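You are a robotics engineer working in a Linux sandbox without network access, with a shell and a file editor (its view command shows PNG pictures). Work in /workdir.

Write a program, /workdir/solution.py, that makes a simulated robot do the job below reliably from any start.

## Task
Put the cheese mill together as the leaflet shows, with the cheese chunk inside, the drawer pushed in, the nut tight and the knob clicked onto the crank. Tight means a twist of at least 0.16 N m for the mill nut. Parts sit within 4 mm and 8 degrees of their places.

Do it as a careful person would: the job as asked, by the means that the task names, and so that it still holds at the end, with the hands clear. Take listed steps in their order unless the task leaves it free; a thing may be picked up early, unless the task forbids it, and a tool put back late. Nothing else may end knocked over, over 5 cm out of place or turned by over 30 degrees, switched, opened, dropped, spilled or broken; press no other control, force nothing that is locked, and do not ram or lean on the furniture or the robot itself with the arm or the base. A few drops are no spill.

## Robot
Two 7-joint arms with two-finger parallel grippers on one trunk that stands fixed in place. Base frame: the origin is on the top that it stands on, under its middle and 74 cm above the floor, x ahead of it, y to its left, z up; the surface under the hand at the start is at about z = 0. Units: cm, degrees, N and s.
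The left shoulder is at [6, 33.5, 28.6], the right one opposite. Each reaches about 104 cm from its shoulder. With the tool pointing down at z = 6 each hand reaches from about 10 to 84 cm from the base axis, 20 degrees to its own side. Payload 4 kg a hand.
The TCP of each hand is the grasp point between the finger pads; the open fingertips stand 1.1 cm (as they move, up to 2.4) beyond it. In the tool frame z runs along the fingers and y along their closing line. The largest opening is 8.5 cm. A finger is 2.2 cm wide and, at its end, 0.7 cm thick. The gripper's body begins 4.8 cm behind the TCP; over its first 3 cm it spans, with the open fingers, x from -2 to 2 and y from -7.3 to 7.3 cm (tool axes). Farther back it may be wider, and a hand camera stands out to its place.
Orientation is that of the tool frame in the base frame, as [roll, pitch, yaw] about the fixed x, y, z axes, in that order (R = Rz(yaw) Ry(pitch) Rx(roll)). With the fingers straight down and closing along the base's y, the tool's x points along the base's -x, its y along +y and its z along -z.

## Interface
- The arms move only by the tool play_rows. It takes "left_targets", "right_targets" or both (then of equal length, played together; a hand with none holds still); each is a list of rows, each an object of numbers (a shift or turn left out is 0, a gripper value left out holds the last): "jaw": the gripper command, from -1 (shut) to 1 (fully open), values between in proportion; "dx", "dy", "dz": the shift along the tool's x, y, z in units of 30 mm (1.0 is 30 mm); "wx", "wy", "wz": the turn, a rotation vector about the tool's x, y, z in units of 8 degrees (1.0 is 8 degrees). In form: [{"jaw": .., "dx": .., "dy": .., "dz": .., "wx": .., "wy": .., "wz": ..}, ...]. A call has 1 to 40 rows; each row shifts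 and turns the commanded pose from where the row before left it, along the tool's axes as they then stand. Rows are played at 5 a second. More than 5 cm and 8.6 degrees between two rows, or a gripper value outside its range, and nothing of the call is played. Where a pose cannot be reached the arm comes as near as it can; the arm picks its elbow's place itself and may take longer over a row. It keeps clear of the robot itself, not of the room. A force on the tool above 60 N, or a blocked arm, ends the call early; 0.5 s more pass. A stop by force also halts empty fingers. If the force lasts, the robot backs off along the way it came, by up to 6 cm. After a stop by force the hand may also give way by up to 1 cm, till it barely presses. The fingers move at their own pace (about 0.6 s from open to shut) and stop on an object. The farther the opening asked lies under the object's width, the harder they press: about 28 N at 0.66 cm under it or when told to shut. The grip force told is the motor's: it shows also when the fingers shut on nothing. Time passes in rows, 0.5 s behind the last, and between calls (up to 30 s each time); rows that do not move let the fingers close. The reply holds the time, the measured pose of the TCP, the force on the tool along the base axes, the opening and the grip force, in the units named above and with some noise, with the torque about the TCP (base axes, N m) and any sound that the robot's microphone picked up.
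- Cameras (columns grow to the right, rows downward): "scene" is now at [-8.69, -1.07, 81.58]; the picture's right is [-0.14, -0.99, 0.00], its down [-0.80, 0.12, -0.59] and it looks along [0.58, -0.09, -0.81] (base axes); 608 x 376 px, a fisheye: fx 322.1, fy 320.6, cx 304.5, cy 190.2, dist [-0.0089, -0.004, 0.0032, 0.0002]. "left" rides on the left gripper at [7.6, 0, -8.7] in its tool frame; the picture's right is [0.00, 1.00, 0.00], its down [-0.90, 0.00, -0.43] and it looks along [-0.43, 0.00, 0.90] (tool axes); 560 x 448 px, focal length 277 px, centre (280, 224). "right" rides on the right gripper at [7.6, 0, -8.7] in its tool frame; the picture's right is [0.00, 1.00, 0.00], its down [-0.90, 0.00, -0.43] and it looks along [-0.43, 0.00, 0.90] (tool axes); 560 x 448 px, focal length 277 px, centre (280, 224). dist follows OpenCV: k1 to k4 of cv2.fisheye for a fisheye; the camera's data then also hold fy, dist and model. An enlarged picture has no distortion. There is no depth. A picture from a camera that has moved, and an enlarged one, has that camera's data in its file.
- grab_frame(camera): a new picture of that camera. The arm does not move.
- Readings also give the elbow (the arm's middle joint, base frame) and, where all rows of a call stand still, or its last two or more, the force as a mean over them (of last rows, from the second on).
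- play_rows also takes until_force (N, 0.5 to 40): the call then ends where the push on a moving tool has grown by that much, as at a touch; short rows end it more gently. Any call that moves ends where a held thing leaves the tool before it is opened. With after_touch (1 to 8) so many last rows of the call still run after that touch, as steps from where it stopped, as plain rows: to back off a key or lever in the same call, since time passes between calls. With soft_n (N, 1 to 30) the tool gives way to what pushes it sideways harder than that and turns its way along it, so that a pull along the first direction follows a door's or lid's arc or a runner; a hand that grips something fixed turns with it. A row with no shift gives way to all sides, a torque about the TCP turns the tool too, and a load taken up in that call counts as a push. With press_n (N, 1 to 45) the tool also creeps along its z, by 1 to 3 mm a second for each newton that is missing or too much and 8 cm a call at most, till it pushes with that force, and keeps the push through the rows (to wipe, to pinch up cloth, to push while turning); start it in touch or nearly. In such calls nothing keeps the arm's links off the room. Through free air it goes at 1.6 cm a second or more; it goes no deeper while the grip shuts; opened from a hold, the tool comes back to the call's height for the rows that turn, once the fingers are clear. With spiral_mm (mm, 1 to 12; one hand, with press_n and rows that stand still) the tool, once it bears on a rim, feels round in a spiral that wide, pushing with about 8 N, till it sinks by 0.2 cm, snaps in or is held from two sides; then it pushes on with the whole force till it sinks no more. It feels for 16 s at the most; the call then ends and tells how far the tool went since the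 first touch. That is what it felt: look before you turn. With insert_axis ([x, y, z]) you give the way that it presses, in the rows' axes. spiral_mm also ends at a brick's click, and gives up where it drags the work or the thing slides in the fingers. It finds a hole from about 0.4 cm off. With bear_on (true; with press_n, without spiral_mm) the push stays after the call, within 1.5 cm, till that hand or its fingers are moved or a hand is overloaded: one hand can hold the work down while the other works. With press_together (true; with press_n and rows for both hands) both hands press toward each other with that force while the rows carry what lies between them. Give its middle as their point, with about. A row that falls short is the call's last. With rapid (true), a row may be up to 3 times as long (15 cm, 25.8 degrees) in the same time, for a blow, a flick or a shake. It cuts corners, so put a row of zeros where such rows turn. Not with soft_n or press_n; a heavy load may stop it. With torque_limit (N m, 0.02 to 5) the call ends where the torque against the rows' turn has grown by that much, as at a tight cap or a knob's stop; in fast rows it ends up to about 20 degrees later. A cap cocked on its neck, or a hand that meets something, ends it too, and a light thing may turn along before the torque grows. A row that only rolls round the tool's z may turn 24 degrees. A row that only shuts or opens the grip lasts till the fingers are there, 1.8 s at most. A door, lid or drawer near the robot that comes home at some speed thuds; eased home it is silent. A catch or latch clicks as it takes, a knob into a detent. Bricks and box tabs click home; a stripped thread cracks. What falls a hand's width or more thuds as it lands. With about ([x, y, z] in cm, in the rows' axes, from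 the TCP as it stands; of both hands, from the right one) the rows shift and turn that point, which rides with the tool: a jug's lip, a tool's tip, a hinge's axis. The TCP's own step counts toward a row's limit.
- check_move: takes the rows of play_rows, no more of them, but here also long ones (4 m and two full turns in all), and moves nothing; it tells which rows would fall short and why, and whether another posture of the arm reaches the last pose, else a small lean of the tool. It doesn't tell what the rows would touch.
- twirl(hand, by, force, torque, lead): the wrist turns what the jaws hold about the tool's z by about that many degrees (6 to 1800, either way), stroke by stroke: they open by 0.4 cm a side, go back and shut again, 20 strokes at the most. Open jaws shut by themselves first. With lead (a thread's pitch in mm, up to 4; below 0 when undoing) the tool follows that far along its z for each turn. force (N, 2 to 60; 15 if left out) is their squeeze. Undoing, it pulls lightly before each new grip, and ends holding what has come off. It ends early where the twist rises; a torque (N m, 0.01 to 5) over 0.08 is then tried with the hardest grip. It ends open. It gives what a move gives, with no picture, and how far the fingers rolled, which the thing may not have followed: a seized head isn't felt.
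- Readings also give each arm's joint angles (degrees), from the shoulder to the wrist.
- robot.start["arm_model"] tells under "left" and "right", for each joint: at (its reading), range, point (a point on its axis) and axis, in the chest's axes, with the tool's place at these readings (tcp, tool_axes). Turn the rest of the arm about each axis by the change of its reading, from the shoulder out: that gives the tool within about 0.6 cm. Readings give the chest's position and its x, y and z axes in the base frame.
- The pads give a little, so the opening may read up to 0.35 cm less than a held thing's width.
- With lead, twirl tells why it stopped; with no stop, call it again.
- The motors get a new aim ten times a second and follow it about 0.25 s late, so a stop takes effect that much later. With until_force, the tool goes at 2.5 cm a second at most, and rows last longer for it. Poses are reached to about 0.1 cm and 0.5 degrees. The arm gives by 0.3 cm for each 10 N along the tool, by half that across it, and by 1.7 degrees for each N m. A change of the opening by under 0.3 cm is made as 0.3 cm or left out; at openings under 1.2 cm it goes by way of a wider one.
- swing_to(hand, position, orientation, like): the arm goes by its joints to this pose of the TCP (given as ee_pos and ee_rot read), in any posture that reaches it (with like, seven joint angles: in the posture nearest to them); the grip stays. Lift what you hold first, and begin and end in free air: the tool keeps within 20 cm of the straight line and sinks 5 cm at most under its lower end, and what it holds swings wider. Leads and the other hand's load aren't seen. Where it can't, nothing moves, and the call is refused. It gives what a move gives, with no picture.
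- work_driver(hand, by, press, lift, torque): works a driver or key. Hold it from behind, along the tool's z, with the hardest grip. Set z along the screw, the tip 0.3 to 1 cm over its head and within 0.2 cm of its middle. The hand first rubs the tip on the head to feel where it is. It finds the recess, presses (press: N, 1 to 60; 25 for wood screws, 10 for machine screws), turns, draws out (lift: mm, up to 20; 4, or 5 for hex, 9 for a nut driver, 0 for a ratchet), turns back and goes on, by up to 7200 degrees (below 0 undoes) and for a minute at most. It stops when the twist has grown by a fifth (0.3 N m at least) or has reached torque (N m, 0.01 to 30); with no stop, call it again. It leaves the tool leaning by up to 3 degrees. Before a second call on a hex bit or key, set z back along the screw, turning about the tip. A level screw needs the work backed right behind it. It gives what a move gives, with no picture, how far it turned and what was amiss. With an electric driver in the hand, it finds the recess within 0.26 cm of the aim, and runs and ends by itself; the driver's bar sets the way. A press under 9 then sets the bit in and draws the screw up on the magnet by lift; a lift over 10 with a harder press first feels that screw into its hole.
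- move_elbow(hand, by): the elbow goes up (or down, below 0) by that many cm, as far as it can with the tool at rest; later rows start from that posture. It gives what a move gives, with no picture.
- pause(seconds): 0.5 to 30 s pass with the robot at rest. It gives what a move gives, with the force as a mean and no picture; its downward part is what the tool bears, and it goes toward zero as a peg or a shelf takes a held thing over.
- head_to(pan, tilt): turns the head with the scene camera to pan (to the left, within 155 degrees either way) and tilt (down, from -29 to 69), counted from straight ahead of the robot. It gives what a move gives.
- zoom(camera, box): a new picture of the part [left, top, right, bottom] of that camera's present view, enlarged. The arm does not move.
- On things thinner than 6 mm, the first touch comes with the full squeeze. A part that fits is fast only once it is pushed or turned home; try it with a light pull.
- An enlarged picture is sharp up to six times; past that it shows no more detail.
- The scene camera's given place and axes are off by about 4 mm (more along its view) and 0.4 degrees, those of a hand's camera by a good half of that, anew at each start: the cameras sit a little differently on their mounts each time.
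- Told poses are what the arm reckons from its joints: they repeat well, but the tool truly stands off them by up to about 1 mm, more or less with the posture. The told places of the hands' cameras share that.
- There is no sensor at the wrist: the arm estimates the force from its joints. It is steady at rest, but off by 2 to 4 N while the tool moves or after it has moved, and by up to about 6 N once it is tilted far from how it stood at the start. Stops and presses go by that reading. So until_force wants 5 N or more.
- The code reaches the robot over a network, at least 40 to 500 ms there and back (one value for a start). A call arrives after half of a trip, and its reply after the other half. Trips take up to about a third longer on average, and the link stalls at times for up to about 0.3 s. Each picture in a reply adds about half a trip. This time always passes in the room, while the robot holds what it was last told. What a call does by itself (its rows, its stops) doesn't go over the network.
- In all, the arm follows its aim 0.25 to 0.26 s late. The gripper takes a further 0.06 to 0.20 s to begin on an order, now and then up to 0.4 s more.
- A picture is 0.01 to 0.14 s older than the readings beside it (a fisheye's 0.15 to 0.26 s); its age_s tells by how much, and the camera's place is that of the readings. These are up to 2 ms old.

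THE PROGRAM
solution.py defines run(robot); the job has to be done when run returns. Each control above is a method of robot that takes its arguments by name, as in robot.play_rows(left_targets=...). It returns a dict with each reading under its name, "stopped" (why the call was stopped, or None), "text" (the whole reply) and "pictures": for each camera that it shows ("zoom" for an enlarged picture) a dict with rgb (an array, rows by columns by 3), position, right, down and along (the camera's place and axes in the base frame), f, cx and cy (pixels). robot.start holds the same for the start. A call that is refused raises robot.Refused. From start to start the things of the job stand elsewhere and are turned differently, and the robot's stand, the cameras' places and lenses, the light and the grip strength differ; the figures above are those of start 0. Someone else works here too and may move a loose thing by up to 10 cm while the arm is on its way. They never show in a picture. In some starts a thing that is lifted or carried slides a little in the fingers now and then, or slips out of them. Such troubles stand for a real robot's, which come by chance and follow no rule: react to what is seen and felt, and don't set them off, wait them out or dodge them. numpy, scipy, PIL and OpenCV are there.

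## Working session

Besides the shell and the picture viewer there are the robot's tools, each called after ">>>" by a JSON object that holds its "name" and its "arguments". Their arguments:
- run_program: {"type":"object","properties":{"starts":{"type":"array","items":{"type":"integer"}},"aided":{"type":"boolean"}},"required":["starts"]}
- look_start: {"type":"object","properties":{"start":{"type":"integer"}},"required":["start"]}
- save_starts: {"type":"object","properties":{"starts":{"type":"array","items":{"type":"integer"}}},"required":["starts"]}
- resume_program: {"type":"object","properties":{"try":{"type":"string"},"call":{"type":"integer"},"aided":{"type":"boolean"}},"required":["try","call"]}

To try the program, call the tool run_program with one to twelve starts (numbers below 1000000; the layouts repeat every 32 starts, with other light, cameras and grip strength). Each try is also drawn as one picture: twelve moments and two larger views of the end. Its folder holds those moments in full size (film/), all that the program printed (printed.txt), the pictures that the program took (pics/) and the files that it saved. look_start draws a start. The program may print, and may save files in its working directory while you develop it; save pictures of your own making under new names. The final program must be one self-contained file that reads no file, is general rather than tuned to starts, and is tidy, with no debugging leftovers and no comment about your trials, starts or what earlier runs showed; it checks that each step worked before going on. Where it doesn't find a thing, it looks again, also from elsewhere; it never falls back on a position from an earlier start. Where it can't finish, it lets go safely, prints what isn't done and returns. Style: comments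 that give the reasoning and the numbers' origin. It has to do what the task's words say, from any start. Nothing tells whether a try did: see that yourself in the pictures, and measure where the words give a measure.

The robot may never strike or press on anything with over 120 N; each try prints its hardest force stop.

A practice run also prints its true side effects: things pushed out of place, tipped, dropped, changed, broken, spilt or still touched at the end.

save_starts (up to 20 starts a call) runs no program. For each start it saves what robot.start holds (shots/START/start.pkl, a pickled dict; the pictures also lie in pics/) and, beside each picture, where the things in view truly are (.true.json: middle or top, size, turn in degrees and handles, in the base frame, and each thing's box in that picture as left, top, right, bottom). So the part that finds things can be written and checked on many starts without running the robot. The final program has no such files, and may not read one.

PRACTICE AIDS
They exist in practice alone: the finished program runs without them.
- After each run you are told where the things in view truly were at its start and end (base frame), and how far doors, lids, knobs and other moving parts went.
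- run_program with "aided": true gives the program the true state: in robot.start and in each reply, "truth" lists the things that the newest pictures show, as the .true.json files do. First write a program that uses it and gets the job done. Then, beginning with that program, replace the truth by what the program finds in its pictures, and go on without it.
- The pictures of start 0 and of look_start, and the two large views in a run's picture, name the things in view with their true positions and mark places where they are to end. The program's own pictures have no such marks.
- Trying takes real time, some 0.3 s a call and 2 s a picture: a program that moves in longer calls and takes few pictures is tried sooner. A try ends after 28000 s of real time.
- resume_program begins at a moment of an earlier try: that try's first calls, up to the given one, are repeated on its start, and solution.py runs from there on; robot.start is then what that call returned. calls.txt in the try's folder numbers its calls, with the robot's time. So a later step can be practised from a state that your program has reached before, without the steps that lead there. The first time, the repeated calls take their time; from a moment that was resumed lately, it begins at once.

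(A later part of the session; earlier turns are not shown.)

View /tmp/m.png

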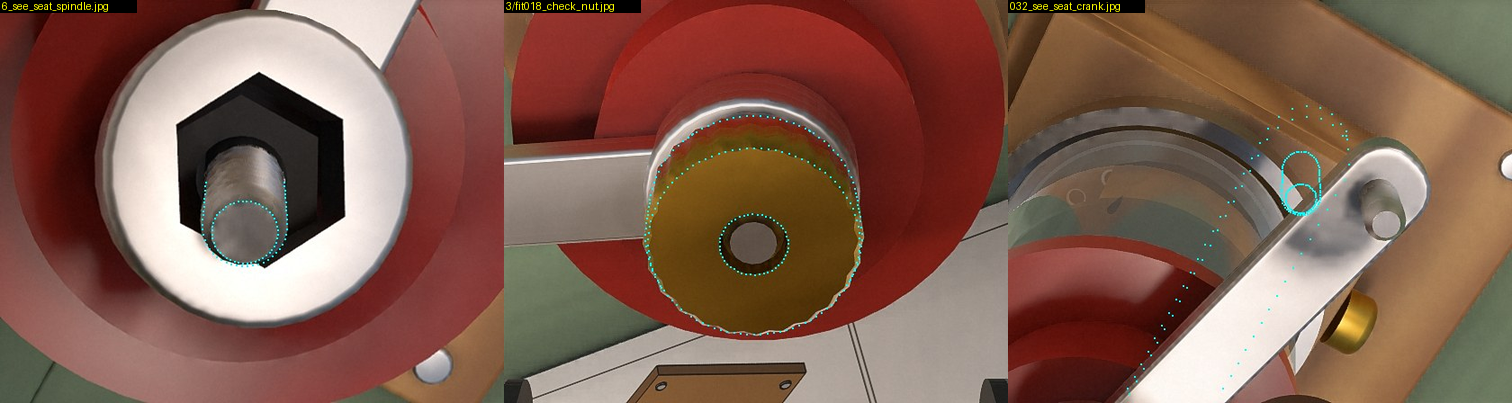

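```bash
cd /workdir && wc -l w/src/*.py
```

```text
   110 w/src/a_head.py
   224 w/src/b_shapes.py
   186 w/src/c_view.py
   212 w/src/d_find.py
   138 w/src/e_arm.py
   309 w/src/f_plan.py
   160 w/src/g_hand.py
   323 w/src/h_survey.py
   525 w/src/i_job.py
  2187 total
```

```bash
cd /workdir && cat w/src/i_job.py
```

```text
# ------------------------------------------------------------------------------ moving parts

# The room that the drawer and the fingers need in front of the slot, in the mill's frame.
LANE = Shape(block(4, 17, -6, 6, 0, 8))
DRAG = 7        # how far a part is drawn out of a spot where no grasp reaches it: half the hand's span


def fit_held(view, name, T, pads):
    """Fit a held part that was last known at T. Between flat pads it can slide along them and
    swing about the closing line, and the cheese can turn on its pointed ends; the fit allows
    for that only where the picture asks for it."""
    shape = SHAPES[name]
    still = refine([view], shape, T, looseness(T, level=0.1, height=0.05, tip=0.5, turn=3), 0.25)
    starts = [T] + search(view, shape, raised(T, -0.5), 1.2, range(-24, 25, 6), frame=pads)
    slid = [refine([view], shape, U, looseness(U, 0.5, 0.1, 1.5, 6, pads[:3, :3]), 0.25) for U in starts]
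    if name == 'cheese':
        slid += [refine([view], shape, U, looseness(U, level=0.3, height=0.1, tip=1.5, turn=5), 0.25)
                 for U in search(view, shape, T, 0.5, range(-20, 21, 5))]
    # A shift along the line of sight changes the picture little, so far slides have to fit better.
    best = max(slid, key=lambda f: f.support - 0.05 * gap_between(f.pose, T)[0])
    return best if best.support > still.support + 0.07 + 0.05 * gap_between(best.pose, T)[0] else still


def uprights(name, T):
    """The poses in which a part that lies at T may be let go so as to end upright. Near the table
    the hand can tip by only 120 degrees and roll by 50, so a flat part that lies on its back, or
    the crank on its edge, is only brought well past its balance."""
    if name == 'crank' and 60 < lean(T) < 120:
        return [raised(resting(name, 4, roll * np.sign(T[2, 1])), drop) for drop in (0, 0.4, 0.8) for roll in (45, 55)]
    if name in ('disc', 'lid', 'crank') and lean(T) > 60:
        return [resting(name, tip) for tip in (45, -45, 55, -55, 65, -65)]
    return [resting(name)]


class Mover(Workplace):
    """Takes parts up, carries them and puts them down."""

    def seat_goals(self, name):
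        """The poses in which the part may leave the hand at the mill."""
        seat = self.scene.seat(name) @ pose((DRAWER_PUSH * (name == 'drawer'), 0, 0))
        return [seat @ pose(yaw=spin) for spin in range(0, 360, PERIOD.get(name, 15))]

    def free_spots(self, name, near, away=None):
        """Places round the mill where a part can stand, the best first; if asked, a hand's width `away` from a point."""
        scene, mill = self.scene, self.scene.poses['mill']
        spots = apply(mill, [(x, y, 0) for radius in (17, 22, 27, 33) for x, y in ring(radius, 20)])
        columns = spots[:, None] + [(0, 0, z) for z in (1, 8, 16, 24)]
        room = np.min([shape.distance(T, columns).min(1) for shape, T in scene.things(but=[name])]
                      + [scene.table.margin(spots)], 0)
        if 'drawer' not in scene.seated:
            room = np.minimum(room, LANE.distance(mill, spots) + 2)
        if away is not None:
            room[np.linalg.norm(spots - away, axis=1) < 20] = 0
        cost = (np.linalg.norm(spots - mill[:3, 3], axis=1) / 10 + np.linalg.norm(spots - near, axis=1) / 20
                - room.clip(None, 10))
        return [spots[i] for i in np.argsort(cost) if room[i] > SHAPES[name].radius + 3][:10]

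    def plan_to_seat(self, name, T):
        picks = lean(T) < 20 and self.planner.picks(name, GRIPS[name][0], T)
        return picks and self.planner.transfer(T, picks, self.seat_goals(name), True)

    def plan_to_table(self, name, T, rest, spots, onward=None):
        """A plan that takes a part from T into a rest on one of the spots, or None. `onward`
        tells from which poses its way goes on."""
        planner, step = self.planner, 45 if period_of(name, rest) == 360 else 15
        places = [[pose(spot, yaw) @ rest for yaw in range(0, 360, step)] for spot in spots]
        # A round part that lies flat can be tipped about any of its diameters.
        spins = range(0, 360, 30) if period_of(name, rest) == 360 and not period_of(name, T) else (0,)

        def transfer(picks, goals):
            return planner.transfer(T, picks, [goal @ pose(yaw=spin) for goal in goals for spin in spins], False)

        for picks in filter(None, (planner.picks(name, grip, T) for grip in GRIPS[name])):
            for goals in places:
                if onward and transfer(picks, goals):
                    if period_of(name, settled(name, rest)) == 360:
                        goals[:] = [goal for goal in goals if onward(name, settled(name, goal))]
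                    elif not onward(name, settled(name, goals[0])):
                        goals.clear()
                plan = transfer(picks, goals)
                if plan:
                    return plan
        return None

    def plan_upright(self, name, T, spots=None):
        """A plan that sets a part up on one of the spots, or where it lies, ready for its seat."""
        spots = spots or [middle_of(name, T) * [1, 1, 0]]
        return first(self.plan_to_table(name, T, rest, spots, self.plan_to_seat) for rest in uprights(name, T))

    def plan_aside(self, name, away=None):
        T = self.scene.poses[name]
        return self.plan_to_table(name, T, rests_like(name, T)[0], self.free_spots(name, T[:3, 3], away))

    def plan_for(self, name):
        """The next leg of a part's way: to its seat; or else upright onto the table; or else turned
        so that it can be set up; or else just into the open."""
        T = self.scene.poses[name]
        spots, rests = self.free_spots(name, T[:3, 3]), rests_like(name, T)
        rests = [rest for rest in rests if 20 < lean(rest) < lean(T) - 40] + rests[:int(lean(T) > 20)]
        return (self.plan_to_seat(name, T) or self.plan_upright(name, T, spots)
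                or first(self.plan_to_table(name, T, rest, spots[:4], self.plan_upright) for rest in rests)
                or self.plan_aside(name))

    def take(self, plan):
        """Look at the part, grip it and lift it. False if it lies otherwise than planned."""
        scene, hand, grasp = self.scene, plan.hand, plan.grasp
        name, grip = grasp.name, grasp.grip
        planned = scene.poses[name]
        hand.jaw(grip.opening)
        self.travel(hand, plan.posture)
        self.watch(hand)
        if gap_between(planned, scene.poses[name])[0] > 4:
            return False
        fit = self.inspect(hand, name, max(1, SHAPES[name].radius / 3), roughly=True)
        if not bears_out(name, fit, scene.poses[name]):
            self.search_for(name)
            return False
        scene.poses[name] = spun_like(name, fit.pose, planned)
        path = grasp.path(scene.poses[name])
        if (gap_between(planned, scene.poses[name])[1] > 20
                or not self.planner.can_follow(hand, path, grip.opening, **grasp.checks(scene.poses[name]))):
            return False

        # A last look from just above it, where a camera's error of angle counts least.
        hand.go(path[0])
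        hand.go(path[5])
        fit = self.inspect(hand, name, 0.5)
        if bears_out(name, fit, scene.poses[name]) and gap_between(fit.pose, scene.poses[name])[0] < 0.6:
            scene.poses[name], path = fit.pose, grasp.path(fit.pose)
            hand.go(path[6])
            if not hand.line(path[-1], 0.4, until_force=TOUCH + 2)['stopped']:
                hand.settle(path[-1], within=0.06)
                hand.jaw(0)
                if abs(hand.opening - grip.width + 0.1) < 0.4:
                    # The fingers push the part to their middle.
                    in_hand = inv(hand.pose) @ scene.poses.pop(name)
                    hand.in_hand = moved(in_hand, [0, -apply(in_hand, grip.point)[1], 0])
                    hand.holds, hand.grip = name, grip
                    scene.handled.add(name)
                else:
                    hand.jaw(grip.opening)
            hand.go(path[5], 1)
        hand.go(path[0])
        return hand.holds is not None

    def carry(self, hand, goals, to_seat):
        """Bring the held part over the goal that is best reached; gives that goal. If the part has
        slid or swung so that the fingers would meet the table first, the goal is raised."""
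        name = hand.holds
        for rise in (0,) if to_seat else (0, 0.5, 1, 2):
            paths = [self.planner.delivery(name, raised(goal, rise) @ inv(hand.in_hand), to_seat) for goal in goals]
            choice = self.planner.reach(paths, hand.grip.opening, [hand])
            if choice:
                self.travel(hand, choice[2])
                return choice[1][-1] @ hand.in_hand
        raise Trouble(f'the {name} cannot be brought there as it is held')

    def see_load(self, hand):
        """Measure how the part sits between the fingers. Where the picture leaves that open, the
        last measure stands: the opening tells that it is there, and all that follows is guarded."""
        name, T = hand.holds, hand.pose @ hand.in_hand
        view = hand.look(middle_of(name, T) - [0, 0, 0.3], SHAPES[name].radius + 0.8)
        view.blockers += self.scene.things(but=['head'])
        fit = fit_held(view, name, T, hand.pose @ pose((0, 0, tip_at(hand.opening) - BITE), roll=90))
        if bears_out(name, fit, T):
            hand.in_hand = inv(hand.pose) @ spun_like(name, fit.pose, T)

    def let_go(self, hand, T):
        name, hand.holds = hand.holds, None
        hand.jaw(hand.grip.opening)
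        self.scene.poses[name] = T

    def touch_down(self, hand, E, step=0.2):
        """Lower the hand to E. The last 3 mm are not guarded, because after a stop by force the
        hand gives way by as much, and the part would then fall when let go."""
        if not hand.line(raised(E, 0.2), step, until_force=TOUCH)['stopped']:
            hand.line(raised(E, -0.1), 0.1)

    def set_down(self, hand, goals):
        goal = self.carry(hand, goals, to_seat=False)
        self.see_load(hand)
        hand.go(raised(goal @ inv(hand.in_hand), 1.5))
        self.see_load(hand)
        E = goal @ inv(hand.in_hand)
        self.touch_down(hand, E)
        self.let_go(hand, settled(hand.holds, goal))
        hand.go(E @ pose((0, 0, -3)), 0.6)
        hand.go(raised(E, HOVER))

    def plan_drag(self, name):
        """A way for shut fingertips to come down on a part's middle and draw it toward the open:
        (hand, path, posture), or None."""
        scene, T = self.scene, self.scene.poses[name]
        middle, points = middle_of(name, T), apply(T, SHAPES[name].points)
        top = np.r_[middle[:2], points[np.linalg.norm((points - middle)[:, :2], axis=1) < 1.2, 2].max(initial=0)]
        if top[2] == 0 or lowest(name, T) > APRON + 0.5:
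            return None
        paths, costs = [], []
        for way in np.c_[ring(DRAG, 12), np.zeros(12)]:
            balls = np.c_[points, np.zeros(len(points))] + np.linspace([0, 0, 0.5, 0], [*way[:2], 0.5, 0], 4)[:, None]
            room = scene.clearance(balls, skip=[name])
            if room.min() < min(room[0], 0) - 0.3 or scene.table.margin(middle + way) < DRAG:
                continue
            for heading, tilt in itertools.product(range(0, 360, 30), (0, 20, 35, 50)):
                # It is the lower corner of the tilted fingertips (2.2 wide) that touches.
                start = tool(top, heading, tilt) @ pose((1.1 * (tilt > 0), 0, -tip_at(0)))
                paths.append(path_through(moved(start, way + [0, 0, 0.2]), -way, [0, 0, HOVER] - way))
                costs.append(np.linalg.norm(middle + way - scene.poses['mill'][:3, 3]) / 10 - room[-1] / 2 + tilt / 50)
        return self.planner.reach(paths, 0, self.hands, costs, skip=[name]) if paths else None

    def drag(self, name, hand, path, posture):
        """The fingertips grip better than the table, so a light press takes the part along."""
        hand.jaw(0)
        self.travel(hand, posture)
        hand.go(raised(path[5], 1.5))
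        hand.line(raised(path[5], -0.8), 0.15, until_force=TOUCH)
        self.scene.handled.add(name)
        way = (path[-1] - path[5])[:3, 3]
        hand.press_down(hand.rows_to(moved(hand.pose, way), 0.3), TOUCH)
        hand.go(raised(hand.pose, 2), 0.3)
        hand.go(raised(path[-1], HOVER))
        self.scene.poses[name] = moved(self.scene.poses[name], way)

    def back_off(self, hand):
        """After a trouble: lift the hand clear of everything and put what it holds on the table."""
        for _ in range(10):
            clear = hand.pose[2, 3] > HOVER and self.scene.clearance(placed(hand.balls(), hand.pose[None]))[0] > 1.5
            if clear or hand.line(raised(hand.pose, 2.5), 0.6, until_force=2 * TOUCH)['stopped']:
                break
        if hand.holds:
            name, T = hand.holds, hand.pose @ hand.in_hand
            rest = rests_like(name, T)[0]
            spots = self.free_spots(name, T[:3, 3])
            self.set_down(hand, [pose(spot, yaw) @ rest for spot in spots for yaw in range(0, 360, 45)])


# ---------------------------------------------------------------------------------- the job

SPINDLE = Shape(turned((0.39, SPINDLE_TOP - 3), (0.39, SPINDLE_TOP - 0.15), (0.3, SPINDLE_TOP)))
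HEXAGON = Shape(Solid(ring(0.866, 6, 30), [(1, 0), (1, 1)]), black=True)       # the plate's, above the lid
# The heights in the mill's frame at which a part's underside has to be lined up with something:
# the spindle's top, the disc's hub, the cheese and the ring, the hexagon's top, the pin's top.
GATES = {'disc': [SPINDLE_TOP], 'cheese': [7.4], 'barrel': [9.35, 6.8], 'plate': [SPINDLE_TOP],
         'lid': [15.95], 'crank': [15.95], 'nut': [SPINDLE_TOP], 'knob': [14.95 + PIN_TOP]}
# A part that rests on something beside its seat is at least 6 mm too high (the lid on the barrel's rim).
NEAR_SEAT = 0.45
THREAD = 0.8        # the nut slides down to this height above its seat before the thread takes
PITCH = 1.25        # mm; the thread is M8
TIGHT = 0.3         # N m; 0.16 is asked for, and the wrist's reading is off by up to 0.1


class Job(Mover):

    def see_seat(self, hand):
        """The held part's seat, from the thing that guides it, in the camera that sees the part."""
        scene, name = self.scene, hand.holds
        if name == 'knob':
            guide, shape, point, radius, turn = 'crank', SHAPES['crank'], (PIN_AT - 1, 0, 1), 3, 3
        else:
            guide, shape, point, radius, turn = 'mill', SPINDLE, (0, 0, SPINDLE_TOP - 0.5), 1.5, 0.1
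        T = scene.poses[guide]
        others = scene.things(but=(guide, 'head')) + [(SHAPES[name], hand.pose @ hand.in_hand)]
        view = hand.look(apply(T, point), radius)
        fit = locate([view], shape, T, 0.4, others=others, turn=turn)
        seat = fit.pose @ inv(T) @ scene.seat(name) if fit.support > SURE else scene.seat(name)
        if name == 'crank':
            # The plate turns freely, and the crank's hole has only 5 degrees of play on it.
            loose, others = looseness(seat, level=0.05, height=0.1, turn=5), others + [(shape, fit.pose)]
            fit = likeliest(refine([view], HEXAGON, seat @ pose(yaw=yaw), loose, 0.15, others) for yaw in range(-30, 30, 10))
            if fit.support > SURE + 0.2:
                return spun_like('plate', seat @ pose(yaw=bearing((inv(seat) @ fit.pose)[:, 0])), seat)
        return seat

    def slide_in(self, hand, E):
        """Lay the drawer on the base plate before the slot, whose mouth is bevelled by 3 mm, and
        slide it in. It has under 2 mm of headroom, so its height is felt rather than seen."""
        mouth = moved(E, self.scene.poses['mill'][:3, 0] * (DRAWER_SLIDE - 0.6))
        hand.go(raised(mouth, 0.5), 0.5)
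        hand.settle(raised(mouth, 0.5), apply(hand.in_hand, (-4, 0, 0)), 0.08)
        hand.press_down([{}] * 8, TOUCH)
        hand.line(raised(E, (hand.pose - E)[2, 3] + 0.1), 0.2, until_force=TOUCH + 3)

    def lower_in(self, hand, E, seat):
        """Lower the held part, lining it up above each gate; where it bears on a rim, feel for the hole."""
        name = hand.holds
        for gate in GATES[name]:
            above = raised(E, gate + 0.3 - seat[2, 3])
            if hand.line(above, 0.4, until_force=TOUCH)['stopped']:
                return
            hand.settle(above, hand.in_hand[:3, 3])
        self.touch_down(hand, E)
        if name not in ('cheese', 'barrel') and hand.pose[2, 3] > E[2, 3] + NEAR_SEAT:
            hand.press_down([{}] * 5, 8, spiral_mm=3)       # the robot feels for a hole with 8 N
            if hand.pose[2, 3] < E[2, 3] + 0.7 * (gate - seat[2, 3]):
                hand.line(raised(E, 0.2), 0.2, until_force=TOUCH)

    def insert(self, hand):
        """Put the held part into its seat, measuring both anew for each try."""
        scene, name = self.scene, hand.holds
        goal = self.carry(hand, self.seat_goals(name), to_seat=True)
        spin = inv(scene.seat(name)) @ goal @ pose((0, 0, THREAD * (name == 'nut')))
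        hand.sound = ''
        for _ in range(4):
            path = self.planner.delivery(name, goal @ inv(hand.in_hand), True)
            if name == 'drawer':
                hand.go(raised(path[5], 1.8))
                seat = goal
            else:
                hand.go(path[0])
                seat = self.see_seat(hand) @ spin
                hand.go(raised(seat @ inv(hand.in_hand), entry_rise(name)))
            self.see_load(hand)
            E = seat @ inv(hand.in_hand)
            if name == 'drawer':
                self.slide_in(hand, E)
            else:
                self.lower_in(hand, E, seat)
            # The drawer only has to be well inside the slot, as it is pushed from there.
            allowed = {'drawer': 0.9, 'nut': 0.3}.get(name, NEAR_SEAT)
            # The cheese can turn between the fingers, and no seat lines it up.
            if gap_between(hand.pose, E)[0] > allowed or name == 'cheese':
                self.see_load(hand)
            left, turned_by = gap_between(hand.pose @ hand.in_hand, seat)
            log(name, 'left', (hand.pose - E)[:3, 3].round(2), round(turned_by, 1))
            if left < allowed and (turned_by < 4 or name != 'cheese'):
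                break
            back = (path[5] - path[10])[:3, 3]
            hand.go(moved(hand.pose, back * (1 - left / np.linalg.norm(back))), 0.5)
        else:
            raise Trouble(f'the {name} stopped {left:.1f} cm short of its seat')
        if name == 'crank' and gap_between(seat, goal)[1] > 3:
            # Turn the plate with it, until it points as in the leaflet.
            hand.line(seat @ pose(yaw=bearing((inv(seat) @ goal)[:, 0])) @ inv(seat) @ hand.pose)
        self.let_go(hand, hand.pose @ hand.in_hand if name == 'drawer' else scene.seat(name))
        if name == 'nut':
            self.screw(hand)
        scene.seated.add(name)
        hand.go(raised(hand.pose, 2.5), 0.6)
        hand.go(raised(hand.pose, max(entry_rise(name), 6) - 2.5))

    def screw(self, hand):
        """Twirl the nut until the twist rises. That takes six turns; if it comes much sooner,
        the nut is cocked, so it is undone and started anew."""
        turn = 0
        for _ in range(8):
            reply = hand.call('twirl', hand=hand.side, by=900, force=15, torque=TIGHT, lead=PITCH)
            turn += reply['fingers rolled']
            if 'rose to the torque' in reply['text']:
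                if turn > 1200:
                    return
                hand.call('twirl', hand=hand.side, by=-turn - 180, force=30, lead=-PITCH)
                turn = 0
        raise Lost('the nut turns without getting tight')

    def press_knob(self, hand):
        """Press on the knob's top with the shut fingertips, harder and harder, until it snaps."""
        top = self.scene.poses['knob'] @ pose((0, 0, SHAPES['knob'].corners[:, 2].max()))
        T = tool(top[:3, 3], bearing(hand.pose[:, 0])) @ pose((0, 0, -tip_at(0)))
        hand.jaw(0)
        hand.go(raised(T, 0.8), 0.6)
        for force in (15, 25, 35, 45, 45):
            if 'snap' not in hand.sound:
                hand.play([{}] * 10, press_n=force)
                log('pressed', force, (hand.pose - T)[:3, 3].round(2))
        hand.go(raised(T, 2), 0.6)
        hand.go(raised(T, 5))
        hand.jaw(WIDEST)
        if 'snap' not in hand.sound:
            raise Trouble('the knob did not click')

    def push_drawer(self):
        """Push the drawer home by its knob with the shut fingertips; where they stop tells how far it went."""
        scene = self.scene
        home, inward = apply(scene.seat('drawer'), (5.97, 0, 1.72)), -scene.poses['mill'][:3, 0]
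        back, paths = -inward * (DRAWER_PUSH + 2), []
        for heading, tilt in itertools.product(bearing(inward) + np.arange(0, 360, 90), (0, 20, 35, -20)):
            T = tool(home, heading, tilt) @ pose((0, 0, 0.8 - tip_at(0)))
            if abs(T[:3, 2] @ inward) > 0.01 or tilt == 0:
                # The shut fingertips are 2.2 wide and, together, 1.4 thick.
                half = 1.1 * abs(T[:3, 0] @ inward) + 0.7 * abs(T[:3, 1] @ inward) + 0.8 * max(T[:3, 2] @ inward, 0)
                paths.append(path_through(moved(T, -half * inward), back, back + [0, 0, HOVER]))
        choice = self.planner.reach(paths, 0, self.hands, skip=['drawer'])
        if choice is None:
            raise Trouble('no hand can reach to push the drawer')
        hand, path, q = choice
        hand.jaw(0)
        self.travel(hand, q)
        hand.go(path[5])
        for force in (TOUCH + 5, 25, 40):
            hand.line(moved(path[-1], 1.5 * inward), 0.2, until_force=force)
            left = (path[-1] - hand.pose)[:3, 3] @ inward
            log('push left', round(left, 2), path[-1][:3, 2].round(2))
            if left < 0.3:
                break
        hand.go(path[5])
        hand.go(path[0])
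        hand.jaw(WIDEST)
        if abs(left) > 0.6:
            raise Trouble(f'the drawer stands {left:.1f} cm out')
        scene.poses['drawer'] = scene.seat('drawer')
        return hand

    def confirm(self, hand, name):
        """Whether a part that was felt to go home is seen there, too. If not, it counts as loose
        again; only a drawer that stands out is left in its slot, to be pushed once more."""
        scene, T = self.scene, self.see_at_mill(name, hand)
        if T is None and self.search_for(name):
            T = scene.poses[name]
        elif T is None:
            print(f'The {name} was felt to go home and is seen nowhere else; going on.')
            T = scene.seat(name)
        home = is_home(name, T, scene.seat(name))
        scene.poses[name] = scene.seat(name) if home else T
        if not home and (name != 'drawer' or gap_between(T, scene.seat(name))[0] > DRAWER_PUSH + 1):
            scene.seated.discard(name)
        return home

    def make_room(self, name, cleared):
        """No grasp reaches a part. Move a neighbour away that is not yet `cleared`, first one that
        alone is in the way; or else draw the part into the open, or else keep less far from
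        what is fixed; then look again."""
        scene, at = self.scene, middle_of(name, self.scene.poses[name])
        gaps = {other: np.linalg.norm(scene.poses[other][:3, 3] - at) for other in scene.loose() if other not in cleared}

        def blocks(other):
            T = scene.poses.pop(other)
            plan, scene.poses[other] = self.plan_for(name), T
            return plan is not None

        near = [other for other in sorted(gaps, key=gaps.get) if gaps[other] < 25]
        for other in itertools.chain(filter(blocks, near), (other for other in near if gaps[other] < 15)):
            if self.plan_aside(other, at):
                cleared.add(other)
                self.move(other, at)
                return
        way = self.plan_drag(name)
        if way:
            self.drag(name, *way)
        else:
            scene.margins.update(LEAST_MARGINS)
        self.search_for(name)

    def move(self, name, away=None):
        """Take a part to its seat, or only `away` from a point; gives the hand that did it."""
        scene, hand, last, cleared, misses = self.scene, None, None, {name}, 0
        for _ in range(16):
            try:
                if hand:
                    self.back_off(hand)
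                if name in scene.seated:
                    return hand
                if name not in scene.poses and not self.search_for(name, last) and not self.search_for(name):
                    break
                plan = self.plan_for(name) if away is None else self.plan_aside(name, away)
                if plan is None:
                    self.make_room(name, cleared)
                    continue
                hand = plan.hand
                if not self.take(plan):
                    # After two misses it is in doubt how the part lies, or that it is the part at all.
                    misses += 1
                    if misses % 2 == 0:
                        self.search_for(name)
                    continue
                if not plan.stands:
                    self.insert(hand)
                    return hand
                self.set_down(hand, plan.stands)
                if away is not None:
                    return hand
                if lean(plan.stands[0]) > 20:
                    self.search_for(name)
            except Trouble as trouble:
                print(f'Trying again: {trouble}.')
                if isinstance(trouble, Lost):
                    scene.poses.pop(name, None)
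                    last = hand.pose @ hand.in_hand
        else:
            raise Trouble(f'the {name} could not be brought to its place')
        raise Trouble(f'the {name} could not be found')

    def fit(self, name):
        scene = self.scene
        if name == 'drawer':
            for other in scene.loose():
                points = apply(scene.poses[other], SHAPES[other].points)
                if other != name and LANE.distance(scene.poses['mill'], points).min() < 0:
                    self.move(other, away=apply(scene.poses['mill'], (8, 0, 0)))
        for _ in range(3):
            hand = self.move(name)
            try:
                if name == 'drawer':
                    hand = self.push_drawer()
                if name == 'knob':
                    self.press_knob(hand)
                if self.confirm(hand, name):
                    return
            except Trouble as trouble:
                print(f'Trying again: {trouble}.')
                for hand in self.hands:
                    self.back_off(hand)
                scene.seated.discard('knob')
        raise Trouble(f'the {name} does not stay in its place')

    def withdraw(self):
        """Put down what is still held and fold the arms away."""
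        for hand, step in itertools.product(self.hands, (self.back_off, self.park)):
            try:
                step(hand)
            except Trouble as trouble:
                print(f'While clearing away: {trouble}.')


def run(robot):
    job, done = Job(robot), []
    try:
        job.survey()
        for name in ORDER:
            job.fit(name)
            done.append(name)
        print('The mill is put together.')
    except Trouble as trouble:
        print(f'Stopped: {trouble}. Not done: {", ".join(ORDER[len(done):])}.')
    finally:
        job.withdraw()
```

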